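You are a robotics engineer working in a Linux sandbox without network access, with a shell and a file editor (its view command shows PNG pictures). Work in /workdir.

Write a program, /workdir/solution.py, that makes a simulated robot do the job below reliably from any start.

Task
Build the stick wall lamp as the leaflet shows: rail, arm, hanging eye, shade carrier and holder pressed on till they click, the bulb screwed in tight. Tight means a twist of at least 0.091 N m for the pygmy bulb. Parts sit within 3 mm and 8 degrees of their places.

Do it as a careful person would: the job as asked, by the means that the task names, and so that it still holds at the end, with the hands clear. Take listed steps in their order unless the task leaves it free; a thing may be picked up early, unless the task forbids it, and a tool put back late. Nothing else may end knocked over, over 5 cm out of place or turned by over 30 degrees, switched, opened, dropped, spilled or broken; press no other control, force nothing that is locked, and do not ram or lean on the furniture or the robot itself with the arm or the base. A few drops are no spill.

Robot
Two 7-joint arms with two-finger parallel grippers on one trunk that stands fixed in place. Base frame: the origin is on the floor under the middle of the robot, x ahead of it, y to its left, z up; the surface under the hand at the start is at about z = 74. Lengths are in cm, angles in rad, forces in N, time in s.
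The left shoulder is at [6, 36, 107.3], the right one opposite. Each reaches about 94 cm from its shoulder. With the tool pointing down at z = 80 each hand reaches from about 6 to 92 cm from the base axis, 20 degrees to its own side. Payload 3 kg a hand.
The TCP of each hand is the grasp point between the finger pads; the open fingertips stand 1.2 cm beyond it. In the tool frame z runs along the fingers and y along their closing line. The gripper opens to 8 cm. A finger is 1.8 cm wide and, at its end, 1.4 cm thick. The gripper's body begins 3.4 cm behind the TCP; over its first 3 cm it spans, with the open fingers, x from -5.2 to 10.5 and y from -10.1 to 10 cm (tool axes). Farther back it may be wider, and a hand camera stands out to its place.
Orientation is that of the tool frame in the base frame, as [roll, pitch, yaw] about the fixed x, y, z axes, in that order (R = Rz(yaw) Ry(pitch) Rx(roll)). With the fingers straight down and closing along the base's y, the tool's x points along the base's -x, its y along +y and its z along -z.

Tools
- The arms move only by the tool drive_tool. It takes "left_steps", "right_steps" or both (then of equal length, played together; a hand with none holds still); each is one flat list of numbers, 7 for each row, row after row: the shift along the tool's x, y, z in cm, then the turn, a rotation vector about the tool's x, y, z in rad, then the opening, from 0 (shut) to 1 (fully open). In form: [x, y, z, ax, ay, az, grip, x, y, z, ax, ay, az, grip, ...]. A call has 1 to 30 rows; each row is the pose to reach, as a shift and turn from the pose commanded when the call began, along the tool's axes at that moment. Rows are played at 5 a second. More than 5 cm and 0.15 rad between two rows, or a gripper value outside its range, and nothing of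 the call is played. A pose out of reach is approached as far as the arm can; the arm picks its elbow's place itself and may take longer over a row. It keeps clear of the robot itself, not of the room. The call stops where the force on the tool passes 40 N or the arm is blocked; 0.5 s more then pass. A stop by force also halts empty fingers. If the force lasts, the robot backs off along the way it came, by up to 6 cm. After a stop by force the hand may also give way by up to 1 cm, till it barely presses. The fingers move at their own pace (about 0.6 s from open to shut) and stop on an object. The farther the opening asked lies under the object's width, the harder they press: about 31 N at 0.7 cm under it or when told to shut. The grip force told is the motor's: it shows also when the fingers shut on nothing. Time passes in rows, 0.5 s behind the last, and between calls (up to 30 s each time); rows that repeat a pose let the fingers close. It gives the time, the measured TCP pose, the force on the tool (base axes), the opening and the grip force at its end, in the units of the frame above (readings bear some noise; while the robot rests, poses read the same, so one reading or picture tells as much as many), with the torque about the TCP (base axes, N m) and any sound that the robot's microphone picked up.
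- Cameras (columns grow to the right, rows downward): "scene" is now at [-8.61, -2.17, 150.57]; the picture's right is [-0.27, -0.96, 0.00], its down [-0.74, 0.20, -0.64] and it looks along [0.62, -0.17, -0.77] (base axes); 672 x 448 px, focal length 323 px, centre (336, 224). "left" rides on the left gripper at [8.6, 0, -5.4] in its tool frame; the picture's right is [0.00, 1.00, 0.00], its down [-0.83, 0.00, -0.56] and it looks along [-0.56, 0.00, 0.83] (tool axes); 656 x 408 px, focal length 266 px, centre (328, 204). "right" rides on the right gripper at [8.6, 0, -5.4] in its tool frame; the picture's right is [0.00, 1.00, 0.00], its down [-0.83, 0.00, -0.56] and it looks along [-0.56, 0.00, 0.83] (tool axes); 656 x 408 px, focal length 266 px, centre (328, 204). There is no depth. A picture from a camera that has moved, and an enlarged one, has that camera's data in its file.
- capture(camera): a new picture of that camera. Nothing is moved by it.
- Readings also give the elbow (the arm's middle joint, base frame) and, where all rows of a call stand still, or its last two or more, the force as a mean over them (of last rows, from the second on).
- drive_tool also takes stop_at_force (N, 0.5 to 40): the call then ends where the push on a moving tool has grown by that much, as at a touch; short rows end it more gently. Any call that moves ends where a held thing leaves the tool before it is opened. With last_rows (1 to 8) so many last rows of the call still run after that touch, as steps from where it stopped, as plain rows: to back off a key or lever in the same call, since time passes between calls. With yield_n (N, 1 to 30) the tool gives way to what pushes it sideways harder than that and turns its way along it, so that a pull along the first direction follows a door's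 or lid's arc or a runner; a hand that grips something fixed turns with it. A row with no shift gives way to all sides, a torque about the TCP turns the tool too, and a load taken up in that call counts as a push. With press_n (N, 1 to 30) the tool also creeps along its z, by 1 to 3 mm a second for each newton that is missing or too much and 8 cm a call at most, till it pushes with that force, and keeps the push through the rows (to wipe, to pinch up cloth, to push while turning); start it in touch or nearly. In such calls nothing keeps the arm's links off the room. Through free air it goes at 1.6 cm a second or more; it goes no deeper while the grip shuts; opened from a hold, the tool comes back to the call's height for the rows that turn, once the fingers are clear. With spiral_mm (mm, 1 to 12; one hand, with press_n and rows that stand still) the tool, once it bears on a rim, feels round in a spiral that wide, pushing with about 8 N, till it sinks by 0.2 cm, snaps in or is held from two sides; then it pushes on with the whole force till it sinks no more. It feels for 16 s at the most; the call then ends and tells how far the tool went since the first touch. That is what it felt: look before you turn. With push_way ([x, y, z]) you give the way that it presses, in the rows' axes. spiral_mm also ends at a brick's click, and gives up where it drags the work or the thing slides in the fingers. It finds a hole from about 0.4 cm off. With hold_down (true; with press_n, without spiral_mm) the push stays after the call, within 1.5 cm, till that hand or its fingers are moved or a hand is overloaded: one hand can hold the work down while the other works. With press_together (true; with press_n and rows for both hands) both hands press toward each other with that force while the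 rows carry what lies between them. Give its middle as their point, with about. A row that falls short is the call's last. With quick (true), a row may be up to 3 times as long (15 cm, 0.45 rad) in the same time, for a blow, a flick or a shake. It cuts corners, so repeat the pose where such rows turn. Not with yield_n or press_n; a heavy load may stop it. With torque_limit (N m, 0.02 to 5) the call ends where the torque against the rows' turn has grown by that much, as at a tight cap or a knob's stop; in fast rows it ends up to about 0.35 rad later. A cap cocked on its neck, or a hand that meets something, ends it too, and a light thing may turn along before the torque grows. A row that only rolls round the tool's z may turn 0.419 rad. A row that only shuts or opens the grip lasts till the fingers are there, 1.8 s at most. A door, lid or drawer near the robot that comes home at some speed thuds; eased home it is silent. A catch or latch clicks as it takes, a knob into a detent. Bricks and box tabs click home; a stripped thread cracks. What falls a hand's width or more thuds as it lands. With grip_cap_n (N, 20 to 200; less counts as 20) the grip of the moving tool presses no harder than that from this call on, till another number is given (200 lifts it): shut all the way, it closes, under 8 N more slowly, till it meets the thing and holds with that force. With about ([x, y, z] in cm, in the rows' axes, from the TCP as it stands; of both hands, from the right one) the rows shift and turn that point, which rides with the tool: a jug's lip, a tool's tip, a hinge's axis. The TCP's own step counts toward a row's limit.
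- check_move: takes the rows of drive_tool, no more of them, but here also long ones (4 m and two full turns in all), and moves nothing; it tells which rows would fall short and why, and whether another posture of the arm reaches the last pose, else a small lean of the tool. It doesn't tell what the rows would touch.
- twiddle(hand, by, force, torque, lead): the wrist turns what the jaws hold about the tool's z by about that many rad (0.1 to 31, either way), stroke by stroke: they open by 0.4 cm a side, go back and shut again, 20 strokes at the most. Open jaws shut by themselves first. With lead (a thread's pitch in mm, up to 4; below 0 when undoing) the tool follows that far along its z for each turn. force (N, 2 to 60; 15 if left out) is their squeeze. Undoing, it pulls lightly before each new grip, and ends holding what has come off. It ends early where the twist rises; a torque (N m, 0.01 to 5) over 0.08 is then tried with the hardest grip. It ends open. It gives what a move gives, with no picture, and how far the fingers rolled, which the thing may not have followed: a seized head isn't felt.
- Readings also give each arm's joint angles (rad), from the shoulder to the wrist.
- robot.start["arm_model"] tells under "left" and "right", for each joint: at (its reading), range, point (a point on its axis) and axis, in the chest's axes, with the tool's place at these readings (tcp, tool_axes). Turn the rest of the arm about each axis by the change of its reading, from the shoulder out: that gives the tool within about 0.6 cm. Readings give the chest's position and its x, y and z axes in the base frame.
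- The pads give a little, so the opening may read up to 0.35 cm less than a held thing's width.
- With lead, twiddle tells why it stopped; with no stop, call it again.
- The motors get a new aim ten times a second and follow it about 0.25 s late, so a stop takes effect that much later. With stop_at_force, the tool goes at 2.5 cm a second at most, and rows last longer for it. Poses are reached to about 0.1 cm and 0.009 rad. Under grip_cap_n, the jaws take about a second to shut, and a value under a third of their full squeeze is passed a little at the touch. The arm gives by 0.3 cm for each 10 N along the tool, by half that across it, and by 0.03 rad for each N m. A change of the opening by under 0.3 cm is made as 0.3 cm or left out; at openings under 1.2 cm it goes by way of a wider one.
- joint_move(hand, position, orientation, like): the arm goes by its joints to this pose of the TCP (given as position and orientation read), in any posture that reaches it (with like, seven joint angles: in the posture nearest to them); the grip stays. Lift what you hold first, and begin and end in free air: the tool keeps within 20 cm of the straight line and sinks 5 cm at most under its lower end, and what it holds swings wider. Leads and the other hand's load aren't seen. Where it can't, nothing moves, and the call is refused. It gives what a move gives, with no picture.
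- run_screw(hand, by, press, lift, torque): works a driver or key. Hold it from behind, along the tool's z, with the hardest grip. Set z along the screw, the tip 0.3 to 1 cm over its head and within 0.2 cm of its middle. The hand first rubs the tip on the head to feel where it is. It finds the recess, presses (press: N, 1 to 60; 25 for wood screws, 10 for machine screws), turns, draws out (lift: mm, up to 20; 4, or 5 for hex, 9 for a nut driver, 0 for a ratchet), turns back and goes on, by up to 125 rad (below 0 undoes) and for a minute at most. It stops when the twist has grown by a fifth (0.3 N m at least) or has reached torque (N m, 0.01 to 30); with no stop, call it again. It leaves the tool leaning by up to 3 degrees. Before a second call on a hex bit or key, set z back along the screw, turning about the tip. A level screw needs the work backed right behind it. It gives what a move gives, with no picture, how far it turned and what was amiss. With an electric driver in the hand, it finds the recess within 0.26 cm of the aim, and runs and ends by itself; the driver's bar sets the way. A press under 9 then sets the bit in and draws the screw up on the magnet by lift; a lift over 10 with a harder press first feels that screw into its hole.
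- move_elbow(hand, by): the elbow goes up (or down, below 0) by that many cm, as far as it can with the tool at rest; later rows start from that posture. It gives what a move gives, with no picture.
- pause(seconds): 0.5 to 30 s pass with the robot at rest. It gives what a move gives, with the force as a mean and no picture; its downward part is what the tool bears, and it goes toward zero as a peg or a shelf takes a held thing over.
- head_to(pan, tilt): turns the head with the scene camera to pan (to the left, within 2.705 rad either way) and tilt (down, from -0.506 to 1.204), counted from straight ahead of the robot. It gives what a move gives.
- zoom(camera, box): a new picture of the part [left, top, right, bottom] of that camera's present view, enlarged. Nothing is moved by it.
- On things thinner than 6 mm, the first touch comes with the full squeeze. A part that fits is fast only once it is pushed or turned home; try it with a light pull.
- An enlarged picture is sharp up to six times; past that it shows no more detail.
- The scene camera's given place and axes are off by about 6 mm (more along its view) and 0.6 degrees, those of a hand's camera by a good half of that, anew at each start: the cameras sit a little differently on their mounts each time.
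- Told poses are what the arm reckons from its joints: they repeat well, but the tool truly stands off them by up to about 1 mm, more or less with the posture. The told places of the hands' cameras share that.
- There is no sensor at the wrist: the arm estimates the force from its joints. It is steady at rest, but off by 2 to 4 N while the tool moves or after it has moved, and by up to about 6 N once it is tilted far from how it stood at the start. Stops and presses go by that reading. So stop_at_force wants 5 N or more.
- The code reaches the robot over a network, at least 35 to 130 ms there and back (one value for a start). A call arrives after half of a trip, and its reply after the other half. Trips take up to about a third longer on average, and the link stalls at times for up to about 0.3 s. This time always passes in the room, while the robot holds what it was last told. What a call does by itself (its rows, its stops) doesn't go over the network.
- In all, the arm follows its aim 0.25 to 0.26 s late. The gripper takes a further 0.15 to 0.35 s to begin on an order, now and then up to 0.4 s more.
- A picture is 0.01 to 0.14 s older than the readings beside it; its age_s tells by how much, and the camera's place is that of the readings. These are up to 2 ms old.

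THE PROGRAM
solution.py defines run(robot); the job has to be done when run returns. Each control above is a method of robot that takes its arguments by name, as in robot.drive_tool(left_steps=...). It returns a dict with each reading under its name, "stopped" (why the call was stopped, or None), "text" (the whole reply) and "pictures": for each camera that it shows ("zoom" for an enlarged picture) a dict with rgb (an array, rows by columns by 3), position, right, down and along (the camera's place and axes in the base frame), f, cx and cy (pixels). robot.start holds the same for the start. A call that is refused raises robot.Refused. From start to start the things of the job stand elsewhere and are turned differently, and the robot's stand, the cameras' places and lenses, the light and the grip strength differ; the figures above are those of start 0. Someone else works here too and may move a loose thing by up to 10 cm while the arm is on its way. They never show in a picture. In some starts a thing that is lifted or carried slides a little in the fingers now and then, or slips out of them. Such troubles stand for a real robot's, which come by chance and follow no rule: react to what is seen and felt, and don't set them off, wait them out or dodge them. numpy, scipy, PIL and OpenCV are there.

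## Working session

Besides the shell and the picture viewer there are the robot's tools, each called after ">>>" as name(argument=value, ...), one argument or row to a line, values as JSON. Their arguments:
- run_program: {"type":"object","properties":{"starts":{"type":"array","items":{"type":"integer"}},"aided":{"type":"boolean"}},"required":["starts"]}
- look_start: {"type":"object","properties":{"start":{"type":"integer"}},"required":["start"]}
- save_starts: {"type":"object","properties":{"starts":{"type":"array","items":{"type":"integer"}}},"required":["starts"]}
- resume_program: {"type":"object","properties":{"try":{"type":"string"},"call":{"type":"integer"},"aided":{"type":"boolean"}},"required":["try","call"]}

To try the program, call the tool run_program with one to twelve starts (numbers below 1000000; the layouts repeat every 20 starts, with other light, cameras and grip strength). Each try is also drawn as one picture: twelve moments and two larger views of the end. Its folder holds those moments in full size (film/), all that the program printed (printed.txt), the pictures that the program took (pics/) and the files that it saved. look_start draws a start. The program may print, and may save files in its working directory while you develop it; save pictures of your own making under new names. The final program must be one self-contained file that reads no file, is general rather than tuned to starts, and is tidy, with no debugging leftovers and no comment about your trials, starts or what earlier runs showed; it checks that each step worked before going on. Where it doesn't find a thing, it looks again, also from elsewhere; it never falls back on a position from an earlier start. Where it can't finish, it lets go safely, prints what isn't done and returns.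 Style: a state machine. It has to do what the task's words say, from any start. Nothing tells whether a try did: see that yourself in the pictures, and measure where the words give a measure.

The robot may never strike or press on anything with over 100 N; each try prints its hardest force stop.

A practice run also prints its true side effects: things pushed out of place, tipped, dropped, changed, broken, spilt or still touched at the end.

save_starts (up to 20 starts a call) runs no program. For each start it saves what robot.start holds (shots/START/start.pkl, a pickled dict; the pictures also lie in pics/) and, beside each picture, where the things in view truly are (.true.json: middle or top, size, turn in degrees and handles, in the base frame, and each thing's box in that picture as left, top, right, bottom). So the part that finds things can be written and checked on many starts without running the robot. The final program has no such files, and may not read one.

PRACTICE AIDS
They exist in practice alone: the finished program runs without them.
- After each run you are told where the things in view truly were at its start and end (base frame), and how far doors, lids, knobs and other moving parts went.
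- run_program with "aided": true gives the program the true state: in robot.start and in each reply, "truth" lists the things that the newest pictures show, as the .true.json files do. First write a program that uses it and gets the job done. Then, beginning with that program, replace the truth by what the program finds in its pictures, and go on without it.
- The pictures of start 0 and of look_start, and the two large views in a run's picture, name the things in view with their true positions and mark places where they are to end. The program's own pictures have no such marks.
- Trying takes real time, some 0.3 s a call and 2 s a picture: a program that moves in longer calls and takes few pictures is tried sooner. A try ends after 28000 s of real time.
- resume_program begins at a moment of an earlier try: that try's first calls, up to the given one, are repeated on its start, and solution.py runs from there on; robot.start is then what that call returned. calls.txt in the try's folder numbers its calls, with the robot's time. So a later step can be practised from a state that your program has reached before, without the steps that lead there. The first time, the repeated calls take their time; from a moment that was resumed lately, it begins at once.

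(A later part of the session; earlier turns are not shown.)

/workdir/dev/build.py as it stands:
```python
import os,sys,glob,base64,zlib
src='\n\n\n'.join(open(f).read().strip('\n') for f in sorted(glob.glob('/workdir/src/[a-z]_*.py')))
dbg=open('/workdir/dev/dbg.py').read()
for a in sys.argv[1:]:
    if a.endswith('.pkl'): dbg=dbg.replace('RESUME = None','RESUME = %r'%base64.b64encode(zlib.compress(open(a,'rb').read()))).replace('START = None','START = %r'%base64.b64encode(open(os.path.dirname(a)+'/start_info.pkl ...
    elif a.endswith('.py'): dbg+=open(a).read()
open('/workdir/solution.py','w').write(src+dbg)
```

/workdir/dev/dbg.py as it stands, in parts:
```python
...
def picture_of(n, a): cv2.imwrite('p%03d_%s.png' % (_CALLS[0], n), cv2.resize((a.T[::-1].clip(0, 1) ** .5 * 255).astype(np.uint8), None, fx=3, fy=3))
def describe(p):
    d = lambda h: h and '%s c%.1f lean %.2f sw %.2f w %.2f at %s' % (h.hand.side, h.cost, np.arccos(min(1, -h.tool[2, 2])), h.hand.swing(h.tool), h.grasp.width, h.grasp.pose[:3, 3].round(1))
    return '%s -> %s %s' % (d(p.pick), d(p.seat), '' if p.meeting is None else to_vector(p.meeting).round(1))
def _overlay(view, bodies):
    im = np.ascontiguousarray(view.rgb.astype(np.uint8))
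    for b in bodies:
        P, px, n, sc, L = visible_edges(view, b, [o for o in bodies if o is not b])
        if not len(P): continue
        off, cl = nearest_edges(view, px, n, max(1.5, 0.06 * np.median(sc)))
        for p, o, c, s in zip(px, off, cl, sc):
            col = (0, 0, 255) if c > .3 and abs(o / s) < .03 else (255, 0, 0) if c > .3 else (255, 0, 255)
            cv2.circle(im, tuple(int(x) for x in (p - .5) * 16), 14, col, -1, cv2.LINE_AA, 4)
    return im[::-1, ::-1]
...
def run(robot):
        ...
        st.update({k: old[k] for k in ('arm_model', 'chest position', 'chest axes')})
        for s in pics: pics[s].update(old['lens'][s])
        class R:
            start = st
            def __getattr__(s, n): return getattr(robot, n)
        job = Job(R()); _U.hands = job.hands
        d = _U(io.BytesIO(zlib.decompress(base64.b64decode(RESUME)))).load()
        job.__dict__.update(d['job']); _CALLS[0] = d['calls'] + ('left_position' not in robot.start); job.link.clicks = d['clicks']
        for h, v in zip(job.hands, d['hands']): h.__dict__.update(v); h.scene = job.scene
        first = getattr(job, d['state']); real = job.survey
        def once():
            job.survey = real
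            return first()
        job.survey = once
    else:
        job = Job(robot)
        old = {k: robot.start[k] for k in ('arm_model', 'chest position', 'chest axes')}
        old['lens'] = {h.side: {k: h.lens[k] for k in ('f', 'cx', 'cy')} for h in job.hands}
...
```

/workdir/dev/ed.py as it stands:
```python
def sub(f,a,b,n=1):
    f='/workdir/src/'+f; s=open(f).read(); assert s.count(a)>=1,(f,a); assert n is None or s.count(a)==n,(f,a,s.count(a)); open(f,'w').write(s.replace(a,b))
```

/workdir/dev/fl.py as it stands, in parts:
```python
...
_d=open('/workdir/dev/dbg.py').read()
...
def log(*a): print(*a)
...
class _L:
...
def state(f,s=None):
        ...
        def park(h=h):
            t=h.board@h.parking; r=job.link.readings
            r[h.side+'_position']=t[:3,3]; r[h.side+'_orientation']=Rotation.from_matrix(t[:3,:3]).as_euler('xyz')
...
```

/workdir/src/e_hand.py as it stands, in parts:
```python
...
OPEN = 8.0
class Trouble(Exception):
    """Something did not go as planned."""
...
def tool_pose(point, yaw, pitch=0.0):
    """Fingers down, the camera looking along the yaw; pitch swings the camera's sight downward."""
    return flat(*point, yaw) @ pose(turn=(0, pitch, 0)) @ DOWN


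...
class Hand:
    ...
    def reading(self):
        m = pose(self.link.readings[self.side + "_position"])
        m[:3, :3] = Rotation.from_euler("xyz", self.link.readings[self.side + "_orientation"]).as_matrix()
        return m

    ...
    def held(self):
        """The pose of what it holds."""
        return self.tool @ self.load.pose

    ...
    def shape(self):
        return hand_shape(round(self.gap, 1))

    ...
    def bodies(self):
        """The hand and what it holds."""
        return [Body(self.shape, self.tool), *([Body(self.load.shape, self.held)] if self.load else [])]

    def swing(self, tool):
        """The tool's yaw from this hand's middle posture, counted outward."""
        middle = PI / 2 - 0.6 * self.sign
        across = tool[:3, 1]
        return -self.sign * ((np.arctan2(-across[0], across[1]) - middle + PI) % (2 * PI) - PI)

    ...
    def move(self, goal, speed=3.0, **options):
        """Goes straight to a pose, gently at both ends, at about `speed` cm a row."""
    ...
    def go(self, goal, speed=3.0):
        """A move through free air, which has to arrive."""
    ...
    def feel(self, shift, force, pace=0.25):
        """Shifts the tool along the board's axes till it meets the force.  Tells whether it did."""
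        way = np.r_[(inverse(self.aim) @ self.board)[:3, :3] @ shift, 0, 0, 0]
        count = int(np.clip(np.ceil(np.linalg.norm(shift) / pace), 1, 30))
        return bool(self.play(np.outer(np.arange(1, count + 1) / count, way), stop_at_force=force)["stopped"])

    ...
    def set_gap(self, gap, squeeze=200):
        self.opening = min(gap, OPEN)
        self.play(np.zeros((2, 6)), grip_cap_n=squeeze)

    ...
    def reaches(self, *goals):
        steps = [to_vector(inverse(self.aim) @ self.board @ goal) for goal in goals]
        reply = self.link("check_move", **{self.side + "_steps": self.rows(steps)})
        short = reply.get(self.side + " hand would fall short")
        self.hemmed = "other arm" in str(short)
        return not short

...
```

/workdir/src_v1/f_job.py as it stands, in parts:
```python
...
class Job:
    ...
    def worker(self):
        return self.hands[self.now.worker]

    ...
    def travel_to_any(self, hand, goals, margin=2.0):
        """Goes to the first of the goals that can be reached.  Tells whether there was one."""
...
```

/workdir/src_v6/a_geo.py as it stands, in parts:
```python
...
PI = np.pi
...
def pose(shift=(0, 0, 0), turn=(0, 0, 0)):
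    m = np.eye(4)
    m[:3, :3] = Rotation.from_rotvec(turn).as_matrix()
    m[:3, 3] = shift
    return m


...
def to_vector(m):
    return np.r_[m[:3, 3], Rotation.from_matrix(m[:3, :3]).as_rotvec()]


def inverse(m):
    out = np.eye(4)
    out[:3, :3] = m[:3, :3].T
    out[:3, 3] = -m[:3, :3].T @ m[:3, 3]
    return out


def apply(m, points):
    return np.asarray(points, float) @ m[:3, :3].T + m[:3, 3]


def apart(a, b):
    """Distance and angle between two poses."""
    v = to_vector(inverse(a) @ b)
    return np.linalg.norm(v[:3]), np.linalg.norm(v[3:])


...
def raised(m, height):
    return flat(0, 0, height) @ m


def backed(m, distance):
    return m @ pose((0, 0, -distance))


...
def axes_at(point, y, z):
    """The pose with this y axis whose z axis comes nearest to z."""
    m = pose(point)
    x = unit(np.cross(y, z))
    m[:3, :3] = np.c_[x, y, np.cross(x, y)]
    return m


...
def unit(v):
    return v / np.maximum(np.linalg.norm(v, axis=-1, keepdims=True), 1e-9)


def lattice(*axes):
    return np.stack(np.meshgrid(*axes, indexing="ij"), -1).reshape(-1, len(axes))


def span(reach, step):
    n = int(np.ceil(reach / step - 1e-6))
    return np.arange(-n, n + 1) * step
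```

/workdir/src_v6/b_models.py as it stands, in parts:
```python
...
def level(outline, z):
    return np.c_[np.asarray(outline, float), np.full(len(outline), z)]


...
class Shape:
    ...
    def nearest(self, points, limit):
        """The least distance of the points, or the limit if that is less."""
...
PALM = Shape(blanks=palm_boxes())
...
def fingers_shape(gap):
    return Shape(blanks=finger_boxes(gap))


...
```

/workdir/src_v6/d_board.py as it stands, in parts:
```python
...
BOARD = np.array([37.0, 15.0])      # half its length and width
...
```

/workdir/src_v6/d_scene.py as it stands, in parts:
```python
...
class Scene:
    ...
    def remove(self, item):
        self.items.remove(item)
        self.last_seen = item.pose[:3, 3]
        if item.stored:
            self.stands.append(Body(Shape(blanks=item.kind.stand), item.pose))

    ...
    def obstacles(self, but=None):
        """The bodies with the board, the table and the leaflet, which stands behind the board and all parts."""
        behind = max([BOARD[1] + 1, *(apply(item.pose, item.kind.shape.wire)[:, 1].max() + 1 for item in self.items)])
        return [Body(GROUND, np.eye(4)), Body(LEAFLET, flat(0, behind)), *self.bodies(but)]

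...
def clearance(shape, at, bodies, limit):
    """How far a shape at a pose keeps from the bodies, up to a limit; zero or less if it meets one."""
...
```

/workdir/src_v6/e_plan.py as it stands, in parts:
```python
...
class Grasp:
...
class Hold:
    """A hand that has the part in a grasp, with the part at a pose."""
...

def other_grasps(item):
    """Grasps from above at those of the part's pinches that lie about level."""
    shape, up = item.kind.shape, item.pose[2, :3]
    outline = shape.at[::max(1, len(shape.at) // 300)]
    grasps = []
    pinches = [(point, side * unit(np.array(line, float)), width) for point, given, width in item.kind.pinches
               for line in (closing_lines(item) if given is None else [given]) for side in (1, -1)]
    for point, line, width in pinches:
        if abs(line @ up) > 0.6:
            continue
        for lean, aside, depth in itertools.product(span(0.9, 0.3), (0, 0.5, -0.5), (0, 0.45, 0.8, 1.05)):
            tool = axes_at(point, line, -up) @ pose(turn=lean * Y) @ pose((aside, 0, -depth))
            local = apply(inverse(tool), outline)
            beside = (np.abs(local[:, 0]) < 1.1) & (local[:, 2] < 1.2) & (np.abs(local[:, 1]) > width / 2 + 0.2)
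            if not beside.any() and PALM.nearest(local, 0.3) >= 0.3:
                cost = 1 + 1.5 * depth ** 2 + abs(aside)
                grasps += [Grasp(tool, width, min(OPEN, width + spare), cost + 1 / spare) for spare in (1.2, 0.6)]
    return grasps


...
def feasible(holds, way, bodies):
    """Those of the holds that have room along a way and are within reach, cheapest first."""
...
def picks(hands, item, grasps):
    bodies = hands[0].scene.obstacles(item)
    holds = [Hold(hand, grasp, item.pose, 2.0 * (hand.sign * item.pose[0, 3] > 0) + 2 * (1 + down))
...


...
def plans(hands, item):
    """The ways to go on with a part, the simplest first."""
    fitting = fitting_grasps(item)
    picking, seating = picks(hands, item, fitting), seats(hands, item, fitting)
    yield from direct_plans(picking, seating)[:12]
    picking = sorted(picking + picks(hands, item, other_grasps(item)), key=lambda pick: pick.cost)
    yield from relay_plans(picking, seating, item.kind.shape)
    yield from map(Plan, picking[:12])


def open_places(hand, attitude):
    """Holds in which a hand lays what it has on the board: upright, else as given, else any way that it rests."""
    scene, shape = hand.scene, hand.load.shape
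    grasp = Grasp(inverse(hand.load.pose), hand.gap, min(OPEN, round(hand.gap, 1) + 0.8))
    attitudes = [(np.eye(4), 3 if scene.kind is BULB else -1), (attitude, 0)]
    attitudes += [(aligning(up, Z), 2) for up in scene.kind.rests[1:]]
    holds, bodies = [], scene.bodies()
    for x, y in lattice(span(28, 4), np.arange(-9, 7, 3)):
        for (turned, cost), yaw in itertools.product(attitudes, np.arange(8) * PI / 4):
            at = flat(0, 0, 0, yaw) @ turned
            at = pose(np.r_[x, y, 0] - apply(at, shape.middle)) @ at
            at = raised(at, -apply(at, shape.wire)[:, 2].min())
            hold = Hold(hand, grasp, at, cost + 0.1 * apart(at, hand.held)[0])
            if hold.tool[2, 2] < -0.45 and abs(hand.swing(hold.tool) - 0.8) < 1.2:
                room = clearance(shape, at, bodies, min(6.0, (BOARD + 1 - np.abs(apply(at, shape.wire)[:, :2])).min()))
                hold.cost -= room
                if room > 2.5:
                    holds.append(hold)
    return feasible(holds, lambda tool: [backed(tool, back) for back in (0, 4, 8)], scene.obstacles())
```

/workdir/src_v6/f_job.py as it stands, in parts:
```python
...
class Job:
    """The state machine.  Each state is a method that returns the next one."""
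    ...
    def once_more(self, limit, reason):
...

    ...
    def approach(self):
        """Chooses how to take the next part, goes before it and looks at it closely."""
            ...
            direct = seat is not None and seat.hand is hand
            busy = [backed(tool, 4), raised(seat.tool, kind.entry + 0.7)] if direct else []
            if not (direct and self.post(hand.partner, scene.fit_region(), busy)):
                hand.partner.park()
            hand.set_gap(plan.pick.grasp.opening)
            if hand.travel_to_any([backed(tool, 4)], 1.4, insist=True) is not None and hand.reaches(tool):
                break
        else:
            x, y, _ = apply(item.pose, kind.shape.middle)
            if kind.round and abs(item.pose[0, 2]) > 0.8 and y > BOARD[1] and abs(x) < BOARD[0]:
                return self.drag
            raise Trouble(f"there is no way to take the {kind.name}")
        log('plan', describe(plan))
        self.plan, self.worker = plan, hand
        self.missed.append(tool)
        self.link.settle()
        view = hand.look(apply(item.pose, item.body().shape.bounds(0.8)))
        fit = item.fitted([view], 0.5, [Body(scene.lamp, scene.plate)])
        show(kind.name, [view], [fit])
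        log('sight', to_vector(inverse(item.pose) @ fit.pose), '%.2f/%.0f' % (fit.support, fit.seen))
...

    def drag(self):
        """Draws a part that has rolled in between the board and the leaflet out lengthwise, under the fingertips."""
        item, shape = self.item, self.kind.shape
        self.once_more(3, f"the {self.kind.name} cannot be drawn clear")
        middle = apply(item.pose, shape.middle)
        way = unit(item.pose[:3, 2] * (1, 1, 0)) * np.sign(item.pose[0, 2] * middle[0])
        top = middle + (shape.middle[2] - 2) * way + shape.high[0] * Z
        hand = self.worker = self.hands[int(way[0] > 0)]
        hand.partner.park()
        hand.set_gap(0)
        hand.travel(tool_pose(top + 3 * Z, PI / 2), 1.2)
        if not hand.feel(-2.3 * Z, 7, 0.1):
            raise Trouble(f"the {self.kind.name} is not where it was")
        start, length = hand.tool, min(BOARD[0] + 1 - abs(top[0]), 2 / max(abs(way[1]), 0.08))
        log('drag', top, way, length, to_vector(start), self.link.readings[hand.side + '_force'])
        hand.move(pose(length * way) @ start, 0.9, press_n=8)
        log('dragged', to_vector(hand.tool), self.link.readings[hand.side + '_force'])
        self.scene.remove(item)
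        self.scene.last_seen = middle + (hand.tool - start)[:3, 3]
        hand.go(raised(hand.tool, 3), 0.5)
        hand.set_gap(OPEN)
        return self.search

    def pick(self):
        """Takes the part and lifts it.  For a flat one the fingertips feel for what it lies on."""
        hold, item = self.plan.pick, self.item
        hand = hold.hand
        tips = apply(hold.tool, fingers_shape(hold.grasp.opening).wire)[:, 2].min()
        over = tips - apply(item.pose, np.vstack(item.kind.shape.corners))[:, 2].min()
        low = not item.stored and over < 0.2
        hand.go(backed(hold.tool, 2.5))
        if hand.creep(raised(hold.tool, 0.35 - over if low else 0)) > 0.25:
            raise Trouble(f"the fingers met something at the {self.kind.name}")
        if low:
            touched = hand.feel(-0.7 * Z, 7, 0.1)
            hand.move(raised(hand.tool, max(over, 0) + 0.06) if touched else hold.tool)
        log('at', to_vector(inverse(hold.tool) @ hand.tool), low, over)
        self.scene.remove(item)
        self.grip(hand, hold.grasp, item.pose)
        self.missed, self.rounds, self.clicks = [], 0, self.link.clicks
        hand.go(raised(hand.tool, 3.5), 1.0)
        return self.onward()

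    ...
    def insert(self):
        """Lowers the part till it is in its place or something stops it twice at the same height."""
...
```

```bash
cd /workdir && cat > dev/x12.py <<'E'

PATIENCE = 1
_carry0 = Job.carry
def _carry(self):
    Job.carry = _carry0
    for h in self.hands: h.aim = h.reading()
    self.scene.last_seen, self.worker.load = self.worker.held[:3, 3], None
    raise Trouble('slipped before')
Job.carry = _carry
E
python3 dev/build.py runs/054_start218/st_090_1_carry.pkl dev/x12.py; grep -n Setback runs/054_start218/printed.txt
```

```text
(no output)
```

>>> resume_program(
  try="053_start218",
  call=94,
)

```text
start 218: the program ran to its end; ended at 402 s after 137 calls; force stops 0; side effects: none; picture: runs/055_start218/film.png
truly, at the start (base frame, cm): slatted back plate middle [46.6, -7.2, 76.6], turned -91.0 degrees; triangle brace middle [45.5, 11.3, 79.1], turned -91.0 degrees; triangle brace middle [52.5, 11.1, 79.1], turned -91.0 degrees; drum shade middle [49.4, -36.8, 81.6], turned -91.0 degrees; notched rail middle [36.5, 13.5, 77.2], turned -91.0 degrees; forked arm middle [51.2, 21.7, 81.8], turned -91.0 degrees; hanging eye middle [40.8, 24.1, 76.5], turned -91.0 degrees; shade carrier middle [36.6, -26.0, 77.2], turned -91.0 degrees; ribbed bulb holder middle [48.6, -26.3, 78.1], turned -91.0 degrees; pygmy bulb middle [36.4, -36.5, 79.1], turned -91.0 degrees; stick wall lamp leaflet middle [78.5, -2.8, 87.3], turned -95.0 degrees; green craft board middle [44.6, -7.2, 76.1], turned -91.0 degrees
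truly, at the end (base frame, cm): slatted back plate middle [46.6, -7.2, 76.6], turned -91.0 degrees; triangle brace middle [45.5, 11.3, 79.1], turned -91.0 degrees; triangle brace middle [53.7, 4.8, 76.2], turned -84.0 degrees; drum shade middle [49.4, -36.8, 81.6], turned -91.0 degrees; notched rail middle [46.6, -5.9, 77.0], turned -91.0 degrees; forked arm middle [51.2, 21.7, 81.8], turned -91.0 degrees; hanging eye middle [40.8, 24.1, 76.5], turned -91.0 degrees; shade carrier middle [36.6, -26.0, 77.2], turned -91.0 degrees; ribbed bulb holder middle [48.6, -26.3, 78.1], turned -91.0 degrees; pygmy bulb middle [36.4, -36.5, 79.1], turned -91.0 degrees; green craft board middle [44.6, -7.2, 76.1], turned -91.0 degrees
ing eye 0.76/86 [-0.     0.001  0.008  0.     0.     0.   ]
   brace 0.73/248 [-0.002 -0.003  0.015  0.     0.     0.001]
   shade carrier 0.70/404 [-0.001 -0.001  0.001  0.     0.    -0.   ]
   holder 0.65/221 [-0.001  0.002  0.01   0.     0.    -0.004]
   bulb 0.65/128 [-0.     0.     0.006  0.     0.     0.094]
   arm 0.55/187 [-0.003  0.002 -0.013  0.     0.    -0.003]
   shade 0.51/1003 [ 0.005 -0.    -0.001  0.     0.    -0.007]
===== brace 208.1
hunt brace [-7.38   3.737  4.117] [[-6.0, 3.3, 0.6], [-11.6, 8.8, 0.0], [-13.6, 5.2, 0.0], [-9.6, 12.4, 0.0], [-9.2, 5.2, 0.6], [-7.2, 8.8, 0.0]]
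  spot [-5.986  3.256  0.61 ] 4 (array([-2.247,  2.719,  2.606, -2.231, -0.029,  2.18 ]), '0.42/85')
  closer [-2.219  2.723  2.211 -2.248 -0.035  2.144] 0.41/146
  spot [-11.6   8.8   0. ] 4 (array([-11.791,   5.656,   0.789,  -1.701,  -0.257,  -0.062]), '0.74/176')
  closer [-11.794   5.65    0.789  -1.699  -0.259  -0.066] 0.75/353
===== brace 392.4
Setback: there is no way to take the brace
Not done: brace, brace, arm, hanging eye, shade carrier, holder, bulb, shade
--------------------------------------------------------------------------------------------------------------------------------------------------------------------------------------------------------------------------------------------------------------------------------------------------------------------------------------------------------------------------------------------------------------------------------------------------------------------------------------------------------------------------------------------------------------------------------------------------------------------------------------------------------------------------------------------------------------------------------------------------------------------------------------------------------------------------------------------------------------------------------------------------------------------------------------------------------------------------------------------------------------------------------------------------------------------------------------------------------------------------------------------------------------------------------------------------------------------------------------------------------------------------------------------------------------------------------------------------------------------------------------------------------------------------------------------------------
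real time 219 cpu 112
```

```bash
cd /workdir && ls runs/055_start218/st_*; cat dev/tl.py | head -20; cat > dev/t43.py <<'E'
exec(open('/workdir/dev/fl.py').read())
np.set_printoptions(precision=2,suppress=True,linewidth=200)
f=sorted(glob.glob('runs/055_start218/st_*approach.pkl'))[-1]
job=state(f); scene=job.scene
item=[i for i in scene.items if not i.stored][0]
print(item.pose)
G=other_grasps(item); print(len(G))
B=scene.obstacles(item)
import collections
for w in sorted({g.width for g in G}):
    c=collections.Counter()
    for g in G:
        if g.width!=w: continue
        t=item.pose@g.pose
        if t[2,2]>-.45: c['steep']+=1; continue
        why=[]
        for k,b in enumerate(B):
            for back in (0,2,4.5):
                tt=backed(t,back)
                if clearance(fingers_shape(g.opening),raised(tt,.22),[b],.2)<.14: why.append('f%d'%k); break
                if clearance(PALM,tt,[b],1.5)<.25: why.append('p%d'%k); break
        c[' '.join(why)]+=1
    print(w,c.most_common())
for k,b in enumerate(B): print(k,b.pose[:3,3],b.shape.high)
E
python3 dev/t43.py
```

```text
runs/055_start218/st_090_1_recover.pkl
runs/055_start218/st_091_1_search.pkl
runs/055_start218/st_135_1_approach.pkl
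runs/055_start218/st_135_1_hunt.pkl
runs/055_start218/st_223_1_approach.pkl
runs/055_start218/st_223_1_give_up.pkl
import sys,pickle,glob,time
for f in sorted(glob.glob('/workdir/src/[a-z]_*.py')): exec(compile(open(f).read(),f,'exec'))
np.set_printoptions(precision=3,suppress=True,linewidth=170)
def row(ims):
    H=max(i.shape[0] for i in ims)
    return np.hstack([np.pad(i,((0,H-i.shape[0]),(0,4),(0,0))) for i in ims])
def put(ims,name,cols=None):
    if cols: ims=[row(ims[i:i+cols]) for i in range(0,len(ims),cols)]
    W=max(i.shape[1] for i in ims)
    cv2.imwrite('/workdir/v/'+name,np.vstack([np.pad(i,((0,4),(0,W-i.shape[1]),(0,0))) for i in ims])[...,::-1])
def overlay(view,bodies,fixed=(),k=1.0,crop=False):
    im=cv2.resize(view.rgb.astype(np.uint8),None,fx=k,fy=k,interpolation=cv2.INTER_CUBIC); A=[]
    for b in bodies:
        P,px,n,sc,L=visible_edges(view,b,[o for o in (*bodies,*fixed) if o is not b])
        if not len(P): continue
        off,cl=nearest_edges(view,px,n,max(1.5,0.06*np.median(sc))); A.append(px*k)
        for p,o,c,s in zip(px,off,cl,sc):
            col=(0,0,255) if c>.3 and abs(o/s)<.025 else (255,0,0) if c>.3 else (255,0,255)
            cv2.circle(im,tuple(int(x) for x in (p*k-.5)*16),16,col,-1,cv2.LINE_AA,4)
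    if crop and A:
[[  0.97   0.21  -0.11 -11.79]
 [  0.13  -0.12   0.98   5.65]
 [  0.19  -0.97  -0.15   0.79]
 [  0.     0.     0.     1.  ]]
970
4.38 [('f0 p3 f10 f11', 60), ('f0 p1 f11', 56), ('f0 p1', 40), ('f0 p3 f10', 37), ('f0', 18), ('f0 p3', 18), ('f0 p1 f10', 15), ('f0 p1 f10 f11', 11), ('f0 f10', 10), ('f0 f10 f11', 9), ('f0 f11', 9), ('f0 p3 p9 f10 f11', 8), ('f0 p3 p9 f10', 8), ('f0 p3 f11', 5)]
4.95 [('f0 p1 f10 f11', 78), ('f0 p3 f11', 60), ('f0', 32), ('f0 p3 f10 f11', 32), ('f0 f10', 26), ('f0 p1 f10', 24), ('f0 f10 f11', 22), ('f0 f11', 20), ('f0 p1', 8), ('f0 p3', 8), ('f0 p3 f10', 8), ('f0 p3 p11', 8), ('f0 p1 f11', 4)]
6.42 [('f0 p1 f11', 172), ('f0 p1', 92), ('f0 p1 p3 p7 p10 f11', 40), ('f0 p1 p10 f11', 18), ('f0 p1 p3 p7 p10', 8), ('f0 p1 p10', 6)]
0 [0. 0. 0.] [90. 60.  0.]
1 [ 0. 16.  0.] [60. 40. 26.]
2 [-30.    -4.5    0.02] [0.59 0.9  1.18]
3 [-18.5    0.48   0.05] [2.96 0.62 6.46]
4 [19.   -7.5   0.02] [2.89 2.89 2.65]
5 [19.    4.48  0.12] [1.65 1.65 4.3 ]
6 [29.5  -7.51  0.01] [1.5  1.5  6.43]
7 [-29.     6.    -0.03] [ 1.1   1.57 11.79]
8 [29.51  5.47 -0.02] [ 2.8   2.8  11.39]
9 [-20.5  -8.5   0.8] [3.5 1.2 0. ]
10 [-18.49   7.51   0.03] [2.96 0.62 0.8 ]
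11 [0.01 2.06 0.  ] [10.65  5.55  1.55]
```

```bash
cd /workdir && python3 - <<'E'
import sys; sys.path.insert(0,'dev')
from ed import sub
sub('e_plan.py','''def other_grasps(item):
    """Grasps from above at those of the part's pinches that lie about level."""
''','''def other_grasps(item, levelled=0.0):
    """Grasps from above at those of the part's pinches that lie about level, less this share of their slope."""
''')
sub('e_plan.py','''        if abs(line @ up) > 0.6:
            continue
        for lean, aside, depth in itertools.product(span(0.9, 0.3), (0, 0.5, -0.5), (0, 0.45, 0.8, 1.05)):
            tool = axes_at(point, line, -up) @ pose(turn=lean * Y) @ pose((aside, 0, -depth))
            local = apply(inverse(tool), outline)
            beside = (np.abs(local[:, 0]) < 1.1) & (local[:, 2] < 1.2) & (np.abs(local[:, 1]) > width / 2 + 0.2)
            if not beside.any() and PALM.nearest(local, 0.3) >= 0.3:
''','''        slope = line @ up
        if abs(slope) > 0.6 or levelled and abs(slope) < 0.04:
            continue
        square_on, lift = axes_at(point, unit(line - levelled * slope * up), -up), levelled * abs(slope) * width / 2
        for lean, aside, depth in itertools.product(span(0.9, 0.3), (0, 0.5, -0.5), (0, 0.45, 0.8, 1.05)):
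            tool = square_on @ pose(turn=lean * Y) @ pose((aside, 0, -depth))
            local = apply(inverse(tool), outline)
            beside = (np.abs(local[:, 0]) < 1.1) & (local[:, 2] < 1.2) & (np.abs(local[:, 1]) > width / 2 + 0.2)
            if depth + lift < 1.3 and not beside.any() and PALM.nearest(local, 0.3) >= 0.3:
''')
sub('e_plan.py','''    yield from map(Plan, picking[:12])
''','''    yield from map(Plan, picking[:12])
    yield from map(Plan, picks(hands, item, other_grasps(item, 0.5) + other_grasps(item, 1.0))[:12])


def ways_out(item, bodies):
    """Shifts along the ground that give a part more room, the best first.

    One that has got in between the board and the leaflet can only go lengthwise, to the board's end."""
    shape = item.kind.shape
    middle = apply(item.pose, shape.middle)
    if middle[1] > BOARD[1]:
        way = unit(item.pose[:3, 2] * (1, 1, 0)) if item.kind.round and abs(item.pose[0, 2]) > 0.8 else X
        length = np.clip(BOARD[0] - 3 - abs(middle[0]), 3, 2 / max(abs(way[1]), 0.08))
        return [np.copysign(length, way[0] * middle[0]) * way]

    def room(shift, limit):
        return clearance(shape, pose(shift + 0.2 * Z) @ item.pose, bodies, limit)

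    least, shifts = min(room(0, 0.1), 0.1) - 0.05, lattice(span(9, 1.5), span(9, 1.5), [0])
    shifts = [shift for shift in shifts
              if np.linalg.norm(shift) > 2 and (np.abs(middle + shift)[:2] < BOARD - 4).all()
              and all(room(share * shift, 0.2) > least for share in np.linspace(0.1, 1, 10))]
    return sorted(shifts, key=lambda shift: 0.15 * np.linalg.norm(shift) - room(shift, 3))


def drags(hands, item):
    """Holds in which shut fingertips press on a part, best near its leading end, each with the way to draw it."""
    scene, kind = hands[0].scene, item.kind
    wire, middle = apply(item.pose, kind.shape.wire), apply(item.pose, kind.shape.middle)
    tops = [np.r_[point[:2], wire[np.linalg.norm((wire - point)[:, :2], axis=1) < 1.3, 2].max(initial=0) + 1.2]
            for point in apply(item.pose, np.unique([pinch[0] for pinch in kind.pinches], axis=0))]
    for shift in ways_out(item, scene.bodies(item))[:20]:
        holds = [Hold(hand, Grasp(tool_pose(top, yaw), 0, 0), np.eye(4), (middle - top) @ unit(shift) / 2)
                 for top in tops for yaw in np.arange(8) * PI / 4 for hand in hands]
        shares = np.linspace(0, 1, 8)
        for hold in feasible(holds, lambda tool: [pose(s * shift) @ tool for s in shares], scene.obstacles(item))[:2]:
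            yield hold, shift
''')
s=open('src/f_job.py').read()
a=s.index('    def drag(self):'); b=s.index('    def pick(self):')
s=s[:a]+'''    def drag(self):
        """Draws a part that the fingers cannot take to where there is more room, under the shut fingertips."""
        item = self.item
        for hold, shift in drags(self.hands, item):
            hand = hold.hand
            hand.partner.park()
            hand.set_gap(0)
            if hand.travel_to_any([raised(hold.tool, 2)], 1.2) is not None and hand.reaches(pose(shift) @ hold.tool):
                break
        else:
            raise Trouble(f"there is no way to take the {self.kind.name}")
        self.worker = hand
        self.scene.remove(item)
        if hand.feel(-2.6 * Z, 7, 0.1):
            log('drag', to_vector(hold.tool), shift, to_vector(hand.tool), self.link.readings[hand.side + '_force'])
            hand.move(pose(shift) @ hand.tool, 0.9, press_n=8)
        log('dragged', to_vector(hand.tool), self.link.readings[hand.side + '_force'])
        self.scene.last_seen = apply(item.pose, self.kind.shape.middle) + (hand.tool - hold.tool)[:3, 3]
        hand.go(raised(hand.tool, 3), 0.5)
        raise Trouble(f"the {self.kind.name} had to be drawn clear")

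'''+s[b:]
open('src/f_job.py','w').write(s)
sub('f_job.py','''            x, y, _ = apply(item.pose, kind.shape.middle)
            if kind.round and abs(item.pose[0, 2]) > 0.8 and y > BOARD[1] and abs(x) < BOARD[0]:
                return self.drag
            raise''','''            if not item.stored:
                return self.drag
            raise''')
E
cat > dev/t44.py <<'E'
exec(open('/workdir/dev/fl.py').read())
exec(_d[_d.index('def describe'):_d.index('def _overlay')])
np.set_printoptions(precision=2,suppress=True,linewidth=200)
for f in ['runs/055_start218/st_223_1_approach.pkl','runs/051_start73/st_710_8_drag.pkl']:
    job=state(f); scene=job.scene
    item=[i for i in scene.items if not i.stored][0]
    t=time.time()
    for p in list(plans(job.hands,item))[:5]: print(describe(p), to_vector(p.pick.tool))
    print(time.time()-t); t=time.time()
    print(apply(item.pose,item.kind.shape.middle),np.array(ways_out(item,scene.bodies(item))[:8]).tolist())
    for h,s in itertools.islice(drags(job.hands,item),4): print(h.hand.side,h.tool[:3,3],h.hand.swing(h.tool),h.cost,s)
    print(time.time()-t)
E
python3 dev/t44.py
```

```text
left c4.1 lean 0.10 sw -0.74 w 4.95 at [ 0.1 -1.   0.3] -> None  [-11.95   6.13   1.76  -2.31   2.02  -0.1 ]
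left c4.4 lean 0.10 sw 2.41 w 4.95 at [ 0.1 -1.   0.3] -> None  [-11.95   6.13   1.76   2.02   2.32   0.11]
left c4.6 lean 0.32 sw -0.74 w 4.95 at [ 0.1 -1.1  0.2] -> None  [-11.94   5.96   1.86   2.24  -1.98   0.44]
left c4.6 lean 0.10 sw -0.74 w 4.95 at [ 0.1 -1.  -0.2] -> None  [-11.88   5.63   1.76  -2.31   2.02  -0.1 ]
left c4.6 lean 0.10 sw 2.41 w 4.95 at [ 0.1 -1.  -0.2] -> None  [-11.88   5.63   1.76   2.02   2.32   0.11]
0.9596617221832275
[-12.14   8.83   0.32] [[-1.5, -1.5, 0.0], [-1.5, -3.0, 0.0], [-3.0, -3.0, 0.0]]
right [-13.43   6.22   2.06] -0.6000000000000005 -0.825597601222996 [-1.5 -1.5  0. ]
left [-13.43   6.22   2.06] -0.5999999999999996 -0.8144719888747108 [-1.5 -1.5  0. ]
left [-9.91  6.51  2.65] 0.9707963267948965 -0.39048173149531246 [-1.5 -3.   0. ]
right [-9.91  6.51  2.65] 0.9707963267948969 0.5713319284597895 [-1.5 -3.   0. ]
0.902911901473999
0.8715221881866455
[13.74 18.16  0.93] [[20.260999558670825, 0.11343191018967536, -0.0]]
right [17.63 18.19  4.95] -0.6000000000000005 -1.441297514648373 [20.26  0.11 -0.  ]
right [13.73 18.16  4.96] -0.6000000000000005 0.5121682712585707 [20.26  0.11 -0.  ]
0.06686019897460938
```

```bash
cd /workdir && python3 - <<'E'
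import sys; sys.path.insert(0,'dev')
from ed import sub
sub('e_plan.py','< BOARD - 4).all()','< BOARD - 2.5).all()')
sub('f_job.py','''        item = self.item
        for hold, shift in drags(self.hands, item):''','''        item = self.item
        self.once_more(3, f"the {self.kind.name} cannot be drawn clear")
        for hold, shift in drags(self.hands, item):''')
sub('f_job.py','''        raise Trouble(f"the {self.kind.name} had to be drawn clear")
''','''        hand.set_gap(OPEN)
        return self.search
''')
E
python3 dev/t44.py | tail -9
cat > dev/x13.py <<'E'

_rel0 = Job.release
def _rel(self):
    _rel0(self); print('STOP after release'); return None
Job.release = _rel
E
python3 dev/build.py runs/055_start218/st_223_1_approach.pkl dev/x13.py; tail -12 runs/055_start218/calls.txt
```

```text
right [-10.22   9.09   2.35] -0.6000000000000005 1.0704828384963978 [0. 3. 0.]
left [-10.22   9.09   2.35] -0.5999999999999996 0.6526780080454371 [1.5 3.  0. ]
right [-10.22   9.09   2.35] -0.6000000000000005 0.655880448406421 [1.5 3.  0. ]
0.6932530403137207
0.7760152816772461
[13.74 18.16  0.93] [[20.260999558670825, 0.11343191018967536, -0.0]]
right [17.63 18.19  4.95] -0.6000000000000005 -1.441297514648373 [20.26  0.11 -0.  ]
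right [13.73 18.16  4.96] -0.6000000000000005 0.5121682712585707 [20.26  0.11 -0.  ]
0.05662035942077637
220 384.7 s pause
221 384.8 s zoom
222 385.1 s check_move
223 386.3 s drive_tool
224 389.7 s drive_tool
225 391.1 s drive_tool
226 392.4 s pause
227 392.5 s zoom
228 397.0 s check_move
229 398.8 s drive_tool
230 401.9 s drive_tool
231 402.0 s check_move
```

>>> resume_program(
  try="055_start218",
  call=227,
)

```text
start 218: the program ran to its end; ended at 644 s after 162 calls; force stops 0; side effects: none; picture: runs/056_start218/film.png
truly, at the start (base frame, cm): slatted back plate middle [46.6, -7.2, 76.6], turned -91.0 degrees; triangle brace middle [45.5, 11.3, 79.1], turned -91.0 degrees; triangle brace middle [52.5, 11.1, 79.1], turned -91.0 degrees; drum shade middle [49.4, -36.8, 81.6], turned -91.0 degrees; notched rail middle [36.5, 13.5, 77.2], turned -91.0 degrees; forked arm middle [51.2, 21.7, 81.8], turned -91.0 degrees; hanging eye middle [40.8, 24.1, 76.5], turned -91.0 degrees; shade carrier middle [36.6, -26.0, 77.2], turned -91.0 degrees; ribbed bulb holder middle [48.6, -26.3, 78.1], turned -91.0 degrees; pygmy bulb middle [36.4, -36.5, 79.1], turned -91.0 degrees; stick wall lamp leaflet middle [78.5, -2.8, 87.3], turned -95.0 degrees; green craft board middle [44.6, -7.2, 76.1], turned -91.0 degrees
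truly, at the end (base frame, cm): slatted back plate middle [46.6, -7.2, 76.6], turned -91.0 degrees; triangle brace middle [45.5, 11.3, 79.1], turned -91.0 degrees; triangle brace middle [47.9, -1.2, 79.7], turned -91.0 degrees; drum shade middle [49.4, -36.8, 81.6], turned -91.0 degrees; notched rail middle [46.6, -5.9, 77.0], turned -91.0 degrees; forked arm middle [51.2, 21.7, 81.8], turned -91.0 degrees; hanging eye middle [40.8, 24.1, 76.5], turned -91.0 degrees; shade carrier middle [36.6, -26.0, 77.2], turned -91.0 degrees; ribbed bulb holder middle [48.6, -26.3, 78.1], turned -91.0 degrees; pygmy bulb middle [36.4, -36.5, 79.1], turned -91.0 degrees; green craft board middle [44.6, -7.2, 76.1], turned -91.0 degrees; stick wall lamp leaflet middle [78.5, -2.8, 87.3], turned -95.0 degrees
 of the arm reaches the last pose)
   check row 4, 5, 6 (row 4: joint 5, 6 at its end (1 is at the shoulder); short by 10.2 cm and 1.693 rad; another posture of the arm reaches the last pose)
   check row 4, 5, 6 (row 4: the arm would meet the robot's body; short by 17.4 cm and 2.845 rad; another posture of the arm reaches the last pose)
   check row 4, 5, 6 (row 4: joint 5, 6 at its end (1 is at the shoulder); short by 9.2 cm and 1.728 rad; another posture of the arm reaches the last pose)
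unwind left [-0.354 -0.777  1.81   2.402 -1.503  0.506 -0.895] 0.0 2.5
measure: slid [-0.265  0.023  0.036  0.    -0.069  0.   ] sup 0.74/36 lamp [-0.011  2.017  0.023 -0.    -0.001  0.   ] sup 0.74/202
off [-0.671  0.003  1.675  0.001  0.072 -0.004]
measure: slid [ 0.076 -0.022 -0.003 -0.     0.008  0.001] sup 0.73/35 lamp [ 0.012  2.016  0.036 -0.    -0.001  0.001] sup 0.75/179
off [ 0.13   0.031  0.94   0.002 -0.007  0.002]
in [ 0.002 -0.031  0.345  0.002  0.001  0.002] [-1.4, 0.8, 1.2] 1
in [ 0.021 -0.     0.005  0.002  0.001  0.002] [-1.2, 0.6, 2.1] 1
STOP after release
--------------------------------------------------------------------------------------------------------------------------------------------------------------------------------------------------------------------------------------------------------------------------------------------------------------------------------------------------------------------------------------------------------------------------------------------------------------------------------------------------------------------------------------------------------------------------------------------------------------------------------------------------------------------------------------------------------------------------------------------------------------------------------------------------------------------------------------------------------------------------------------------------------------------------------------------------------------------------------------------------------------------------------------------------------------------------------------------------------------------------------------------------------------------------------------------------------------------------------------------------------------------------------------------------------------------------------------------------------------------------------------------------------------------------------------------------------
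real time 212 cpu 66
```

```bash
cd /workdir && grep -v '^-----' runs/056_start218/printed.txt | cut -c1-200 | head -60; cat >> dev/x14.py <<'E'

_og0 = other_grasps
def other_grasps(item, levelled=0.0): return [] if levelled else _og0(item)
E
python3 dev/build.py runs/055_start218/st_223_1_approach.pkl dev/x13.py dev/x14.py
```

```text
===== brace 391.1
plan left c4.1 lean 0.10 sw -0.74 w 4.95 at [ 0.1 -1.   0.3] -> None 
sight [-0.523 -0.157  0.359 -0.01   0.05   0.008] 0.14/33
Setback: the brace is not where it was
calib left 4 [44.506 -7.149 75.901 -0.001 -0.    -1.594] [-0.265 -0.178 -0.846 -0.005 -0.001 -0.003] 2.1152842969619488
calib right 4 [44.553 -7.185 76.023 -0.001 -0.001 -1.595] [ 0.125  0.019  0.277  0.002 -0.002  0.001] 0.6930026663320755
search: lamp [0.013 2.054 0.004 0.001 0.    0.   ] 0.60
   hanging eye 0.76/86 [ 0.    -0.005  0.009  0.     0.    -0.002]
   brace 0.72/255 [-0.001  0.004 -0.007  0.     0.    -0.001]
   shade carrier 0.72/401 [ 0.003  0.    -0.001  0.     0.     0.001]
   holder 0.66/245 [ 0.004 -0.001  0.006  0.     0.    -0.001]
   bulb 0.65/128 [-0.003  0.003  0.01   0.     0.     0.029]
   arm 0.55/254 [-0.001 -0.    -0.011  0.     0.     0.009]
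   shade 0.50/997 [-0.03  -0.002 -0.002  0.     0.     0.019]
   brace 0.15/247 [-0.407  0.013 -0.524 -0.026  0.133  0.02 ]
===== brace 458.1
hunt brace [-11.794   5.65    0.789] [[-13.6, 4.0, 0.0], [-17.6, 2.8, 0.0], [-10.0, 6.0, 0.6], [-14.8, -0.4, 0.0], [-16.4, 7.2, 0.0]]
  spot [-13.6   4.    0. ] 4 (array([-11.097,   4.054,   3.053,   0.354,  -2.287,   0.151]), '0.78/137')
  closer [-11.093   4.041   3.065   0.353  -2.289   0.149] 0.79/262
===== brace 552.7
plan left c2.0 lean 0.00 sw 0.67 w 0.35 at [2.  0.  0.6] -> right c0.2 lean 0.00 sw 0.97 w 0.35 at [1.6 0.  6. ] [13.  -9.  13.4 -1.2 -0.2 -1.6]
sight [ 0.006  0.004  0.006 -0.001 -0.     0.001] 0.90/29
at [-0.005 -0.061  0.037 -0.004 -0.006  0.   ] False 2.919679978248041
gap 0.36 for 0.35
hand over [-0.258 -0.016  0.009  0.     0.032 -0.001] 0.89/43
hand over [ 0.161  0.024 -0.052 -0.    -0.027 -0.   ] 0.90/43
gap 0.34 for 0.35
   check row 4, 5, 6 (row 4: joint 5, 6 at its end (1 is at the shoulder); short by 10.2 cm and 1.693 rad; another posture of the arm reaches the last pose)
   check row 4, 5, 6 (row 4: the arm would meet the robot's body; short by 17.4 cm and 2.845 rad; another posture of the arm reaches the last pose)
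   check row 4, 5, 6 (row 4: joint 5, 6 at its end (1 is at the shoulder); short by 9.2 cm and 1.728 rad; another posture of the arm reaches the last pose)
   check row 4, 5, 6 (row 4: joint 5, 6 at its end (1 is at the shoulder); short by 10.2 cm and 1.693 rad; another posture of the arm reaches the last pose)
   check row 4, 5, 6 (row 4: the arm would meet the robot's body; short by 17.4 cm and 2.845 rad; another posture of the arm reaches the last pose)
   check row 4, 5, 6 (row 4: joint 5, 6 at its end (1 is at the shoulder); short by 9.2 cm and 1.728 rad; another posture of the arm reaches the last pose)
unwind left [-0.354 -0.777  1.81   2.402 -1.503  0.506 -0.895] 0.0 2.5
measure: slid [-0.265  0.023  0.036  0.    -0.069  0.   ] sup 0.74/36 lamp [-0.011  2.017  0.023 -0.    -0.001  0.   ] sup 0.74/202
off [-0.671  0.003  1.675  0.001  0.072 -0.004]
measure: slid [ 0.076 -0.022 -0.003 -0.     0.008  0.001] sup 0.73/35 lamp [ 0.012  2.016  0.036 -0.    -0.001  0.001] sup 0.75/179
off [ 0.13   0.031  0.94   0.002 -0.007  0.002]
in [ 0.002 -0.031  0.345  0.002  0.001  0.002] [-1.4, 0.8, 1.2] 1
in [ 0.021 -0.     0.005  0.002  0.001  0.002] [-1.2, 0.6, 2.1] 1
STOP after release
real time 212 cpu 66
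```

>>> resume_program(
  try="055_start218",
  call=227,
)

```text
start 218: the program ran to its end; ended at 660 s after 160 calls; force stops 0; side effects: none; picture: runs/057_start218/film.png
truly, at the start (base frame, cm): slatted back plate middle [46.6, -7.2, 76.6], turned -91.0 degrees; triangle brace middle [45.5, 11.3, 79.1], turned -91.0 degrees; triangle brace middle [52.5, 11.1, 79.1], turned -91.0 degrees; drum shade middle [49.4, -36.8, 81.6], turned -91.0 degrees; notched rail middle [36.5, 13.5, 77.2], turned -91.0 degrees; forked arm middle [51.2, 21.7, 81.8], turned -91.0 degrees; hanging eye middle [40.8, 24.1, 76.5], turned -91.0 degrees; shade carrier middle [36.6, -26.0, 77.2], turned -91.0 degrees; ribbed bulb holder middle [48.6, -26.3, 78.1], turned -91.0 degrees; pygmy bulb middle [36.4, -36.5, 79.1], turned -91.0 degrees; stick wall lamp leaflet middle [78.5, -2.8, 87.3], turned -95.0 degrees; green craft board middle [44.6, -7.2, 76.1], turned -91.0 degrees
truly, at the end (base frame, cm): slatted back plate middle [46.6, -7.2, 76.6], turned -91.0 degrees; triangle brace middle [45.5, 11.3, 79.1], turned -91.0 degrees; triangle brace middle [47.9, -1.3, 79.7], turned -92.0 degrees; drum shade middle [49.4, -36.8, 81.6], turned -91.0 degrees; notched rail middle [46.6, -5.9, 77.0], turned -91.0 degrees; forked arm middle [51.2, 21.7, 81.8], turned -91.0 degrees; hanging eye middle [40.8, 24.1, 76.5], turned -91.0 degrees; shade carrier middle [36.6, -26.0, 77.2], turned -91.0 degrees; ribbed bulb holder middle [48.6, -26.3, 78.1], turned -91.0 degrees; pygmy bulb middle [36.4, -36.5, 79.1], turned -91.0 degrees; green craft board middle [44.6, -7.2, 76.1], turned -91.0 degrees; stick wall lamp leaflet middle [78.5, -2.8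, 87.3], turned -95.0 degrees
k row 4, 5, 6 (row 4: the arm would meet the robot's body; short by 17.9 cm and 2.932 rad; another posture of the arm reaches the last pose)
   check row 4, 5, 6 (row 4: the arm would meet the robot's body; short by 15.8 cm and 3.019 rad; another posture of the arm reaches the last pose)
   check row 4, 5, 6 (row 4: joint 5, 6 at its end (1 is at the shoulder); short by 10.3 cm and 1.693 rad; another posture of the arm reaches the last pose)
   check row 4, 5, 6 (row 4: the arm would meet the robot's body; short by 17.9 cm and 2.932 rad; another posture of the arm reaches the last pose)
   check row 4, 5, 6 (row 4: the arm would meet the robot's body; short by 15.8 cm and 3.019 rad; another posture of the arm reaches the last pose)
unwind left [-0.349 -0.794  1.805  2.405 -1.517  0.494 -0.873] 0.0 2.5
measure: slid [-0.142  0.018  0.003  0.001  0.018 -0.001] sup 0.73/39 lamp [-0.     2.021  0.028 -0.001 -0.    -0.   ] sup 0.75/201
off [ 0.012 -0.034  1.566  0.    -0.015  0.003]
in [ 0.047 -0.031 -0.031  0.002 -0.001 -0.001] [0.7, -0.8, 4.8] 1
STOP after release
--------------------------------------------------------------------------------------------------------------------------------------------------------------------------------------------------------------------------------------------------------------------------------------------------------------------------------------------------------------------------------------------------------------------------------------------------------------------------------------------------------------------------------------------------------------------------------------------------------------------------------------------------------------------------------------------------------------------------------------------------------------------------------------------------------------------------------------------------------------------------------------------------------------------------------------------------------------------------------------------------------------------------------------------------------------------------------------------------------------------------------------------------------------------------------------------------------------------------------------------------------------------------------------------------------------------------------------------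------------------------------------------------------------------------------------------------------------
real time 207 cpu 62
```

```bash
cd /workdir && python3 - <<'E'
s=open('dev/dbg.py').read()
s=s.replace("h.__dict__.update(v); h.scene = job.scene\n","h.__dict__.update(v); h.scene = job.scene; h.aim = h.reading() if apart(h.aim, h.reading())[0] > 0.2 else h.aim\n")
open('dev/dbg.py','w').write(s)
E
python3 dev/build.py runs/055_start218/st_223_1_approach.pkl dev/x13.py; sed -n 224,234p runs/053_start218/calls.txt
```

```text
224 388.2 s drive_tool
225 391.7 s drive_tool
226 393.1 s drive_tool
227 394.4 s pause
228 394.5 s zoom
229 400.5 s pause
230 400.6 s capture
231 400.8 s check_move
232 401.0 s check_move
233 403.4 s drive_tool
234 406.4 s drive_tool
```

>>> resume_program(
  try="053_start218",
  call=228,
)

```text
start 218: the program ran to its end; ended at 825 s after 256 calls; force stops 0; side effects: none; picture: runs/058_start218/film.png
truly, at the start (base frame, cm): slatted back plate middle [46.6, -7.2, 76.6], turned -91.0 degrees; triangle brace middle [45.5, 11.3, 79.1], turned -91.0 degrees; triangle brace middle [52.5, 11.1, 79.1], turned -91.0 degrees; drum shade middle [49.4, -36.8, 81.6], turned -91.0 degrees; notched rail middle [36.5, 13.5, 77.2], turned -91.0 degrees; forked arm middle [51.2, 21.7, 81.8], turned -91.0 degrees; hanging eye middle [40.8, 24.1, 76.5], turned -91.0 degrees; shade carrier middle [36.6, -26.0, 77.2], turned -91.0 degrees; ribbed bulb holder middle [48.6, -26.3, 78.1], turned -91.0 degrees; pygmy bulb middle [36.4, -36.5, 79.1], turned -91.0 degrees; stick wall lamp leaflet middle [78.5, -2.8, 87.3], turned -95.0 degrees; green craft board middle [44.6, -7.2, 76.1], turned -91.0 degrees
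truly, at the end (base frame, cm): slatted back plate middle [46.7, -7.2, 76.6], turned -92.0 degrees; triangle brace middle [45.5, 11.3, 79.1], turned -91.0 degrees; triangle brace middle [48.1, -1.3, 79.7], turned -91.0 degrees; drum shade middle [49.4, -36.8, 81.6], turned -91.0 degrees; notched rail middle [46.7, -5.9, 77.0], turned -92.0 degrees; forked arm middle [51.2, 21.7, 81.8], turned -91.0 degrees; hanging eye middle [40.8, 24.1, 76.5], turned -91.0 degrees; shade carrier middle [36.6, -26.0, 77.2], turned -91.0 degrees; ribbed bulb holder middle [48.6, -26.3, 78.1], turned -91.0 degrees; pygmy bulb middle [36.4, -36.5, 79.1], turned -91.0 degrees; green craft board middle [44.6, -7.2, 76.1], turned -91.0 degrees; stick wall lamp leaflet middle [78.5, -2.8, 87.3], turned -95.0 degrees
004  0.     0.    -0.001]
===== brace 642.9
hunt brace [-8.029 -8.989  0.562] [[-7.2, -10.0, 0.0], [-11.2, -8.8, 0.0], [-3.6, -8.0, 0.0], [-10.0, -13.2, 0.0], [-5.2, -13.6, 0.0]]
  spot [ -7.2 -10.    0. ] 4 (array([ -5.018, -10.05 ,   0.187,   1.023,  -1.466,  -1.439]), '0.75/151')
  closer [ -5.018 -10.043   0.191   1.023  -1.467  -1.438] 0.77/299
===== brace 737.3
plan left c3.8 lean 0.02 sw 0.68 w 4.38 at [0.7 1.  1.3] -> right c0.2 lean 0.00 sw 0.97 w 0.35 at [1.6 0.  6. ] [-17.9  -5.3  12.4   0.7   0.    0.9]
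sight [-0.022 -0.013  0.023 -0.    -0.001  0.   ] 0.87/32
at [ 0.027 -0.054 -0.156 -0.    -0.002  0.002] True 0.010453709032832631
gap 4.23 for 4.38
hand over [-0.107  0.044 -0.045 -0.002 -0.002 -0.005] 0.78/54
hand over [ 0.019 -0.038  0.004 -0.006 -0.001  0.003] 0.77/46
gap 0.34 for 0.35
measure: slid [-0.007  0.018  0.016 -0.001  0.012 -0.001] sup 0.77/37 lamp [-0.026  2.01  -0.005 -0.001 -0.    -0.001] sup 0.74/198
off [ 0.063  0.049  1.54   0.004 -0.012  0.002]
in [ 0.065  0.121  0.004  0.004 -0.003  0.002] [-1.8, 0.9, 5.8] 1
STOP after release
--------------------------------------------------------------------------------------------------------------------------------------------------------------------------------------------------------------------------------------------------------------------------------------------------------------------------------------------------------------------------------------------------------------------------------------------------------------------------------------------------------------------------------------------------------------------------------------------------------------------------------------------------------------------------------------------------------------------------------------------------------------------------------------------------------------------------------------------------------------------------------------------------------------------------------------------------------------------------------------------------------------------------------------------------------------------------------------------------------------------------------------------------------------------------------------------------------------------------------------------------------------------------------------------------------------------------------------------------------------------------------------------------------------------------------------------------------
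real time 373 cpu 130
```

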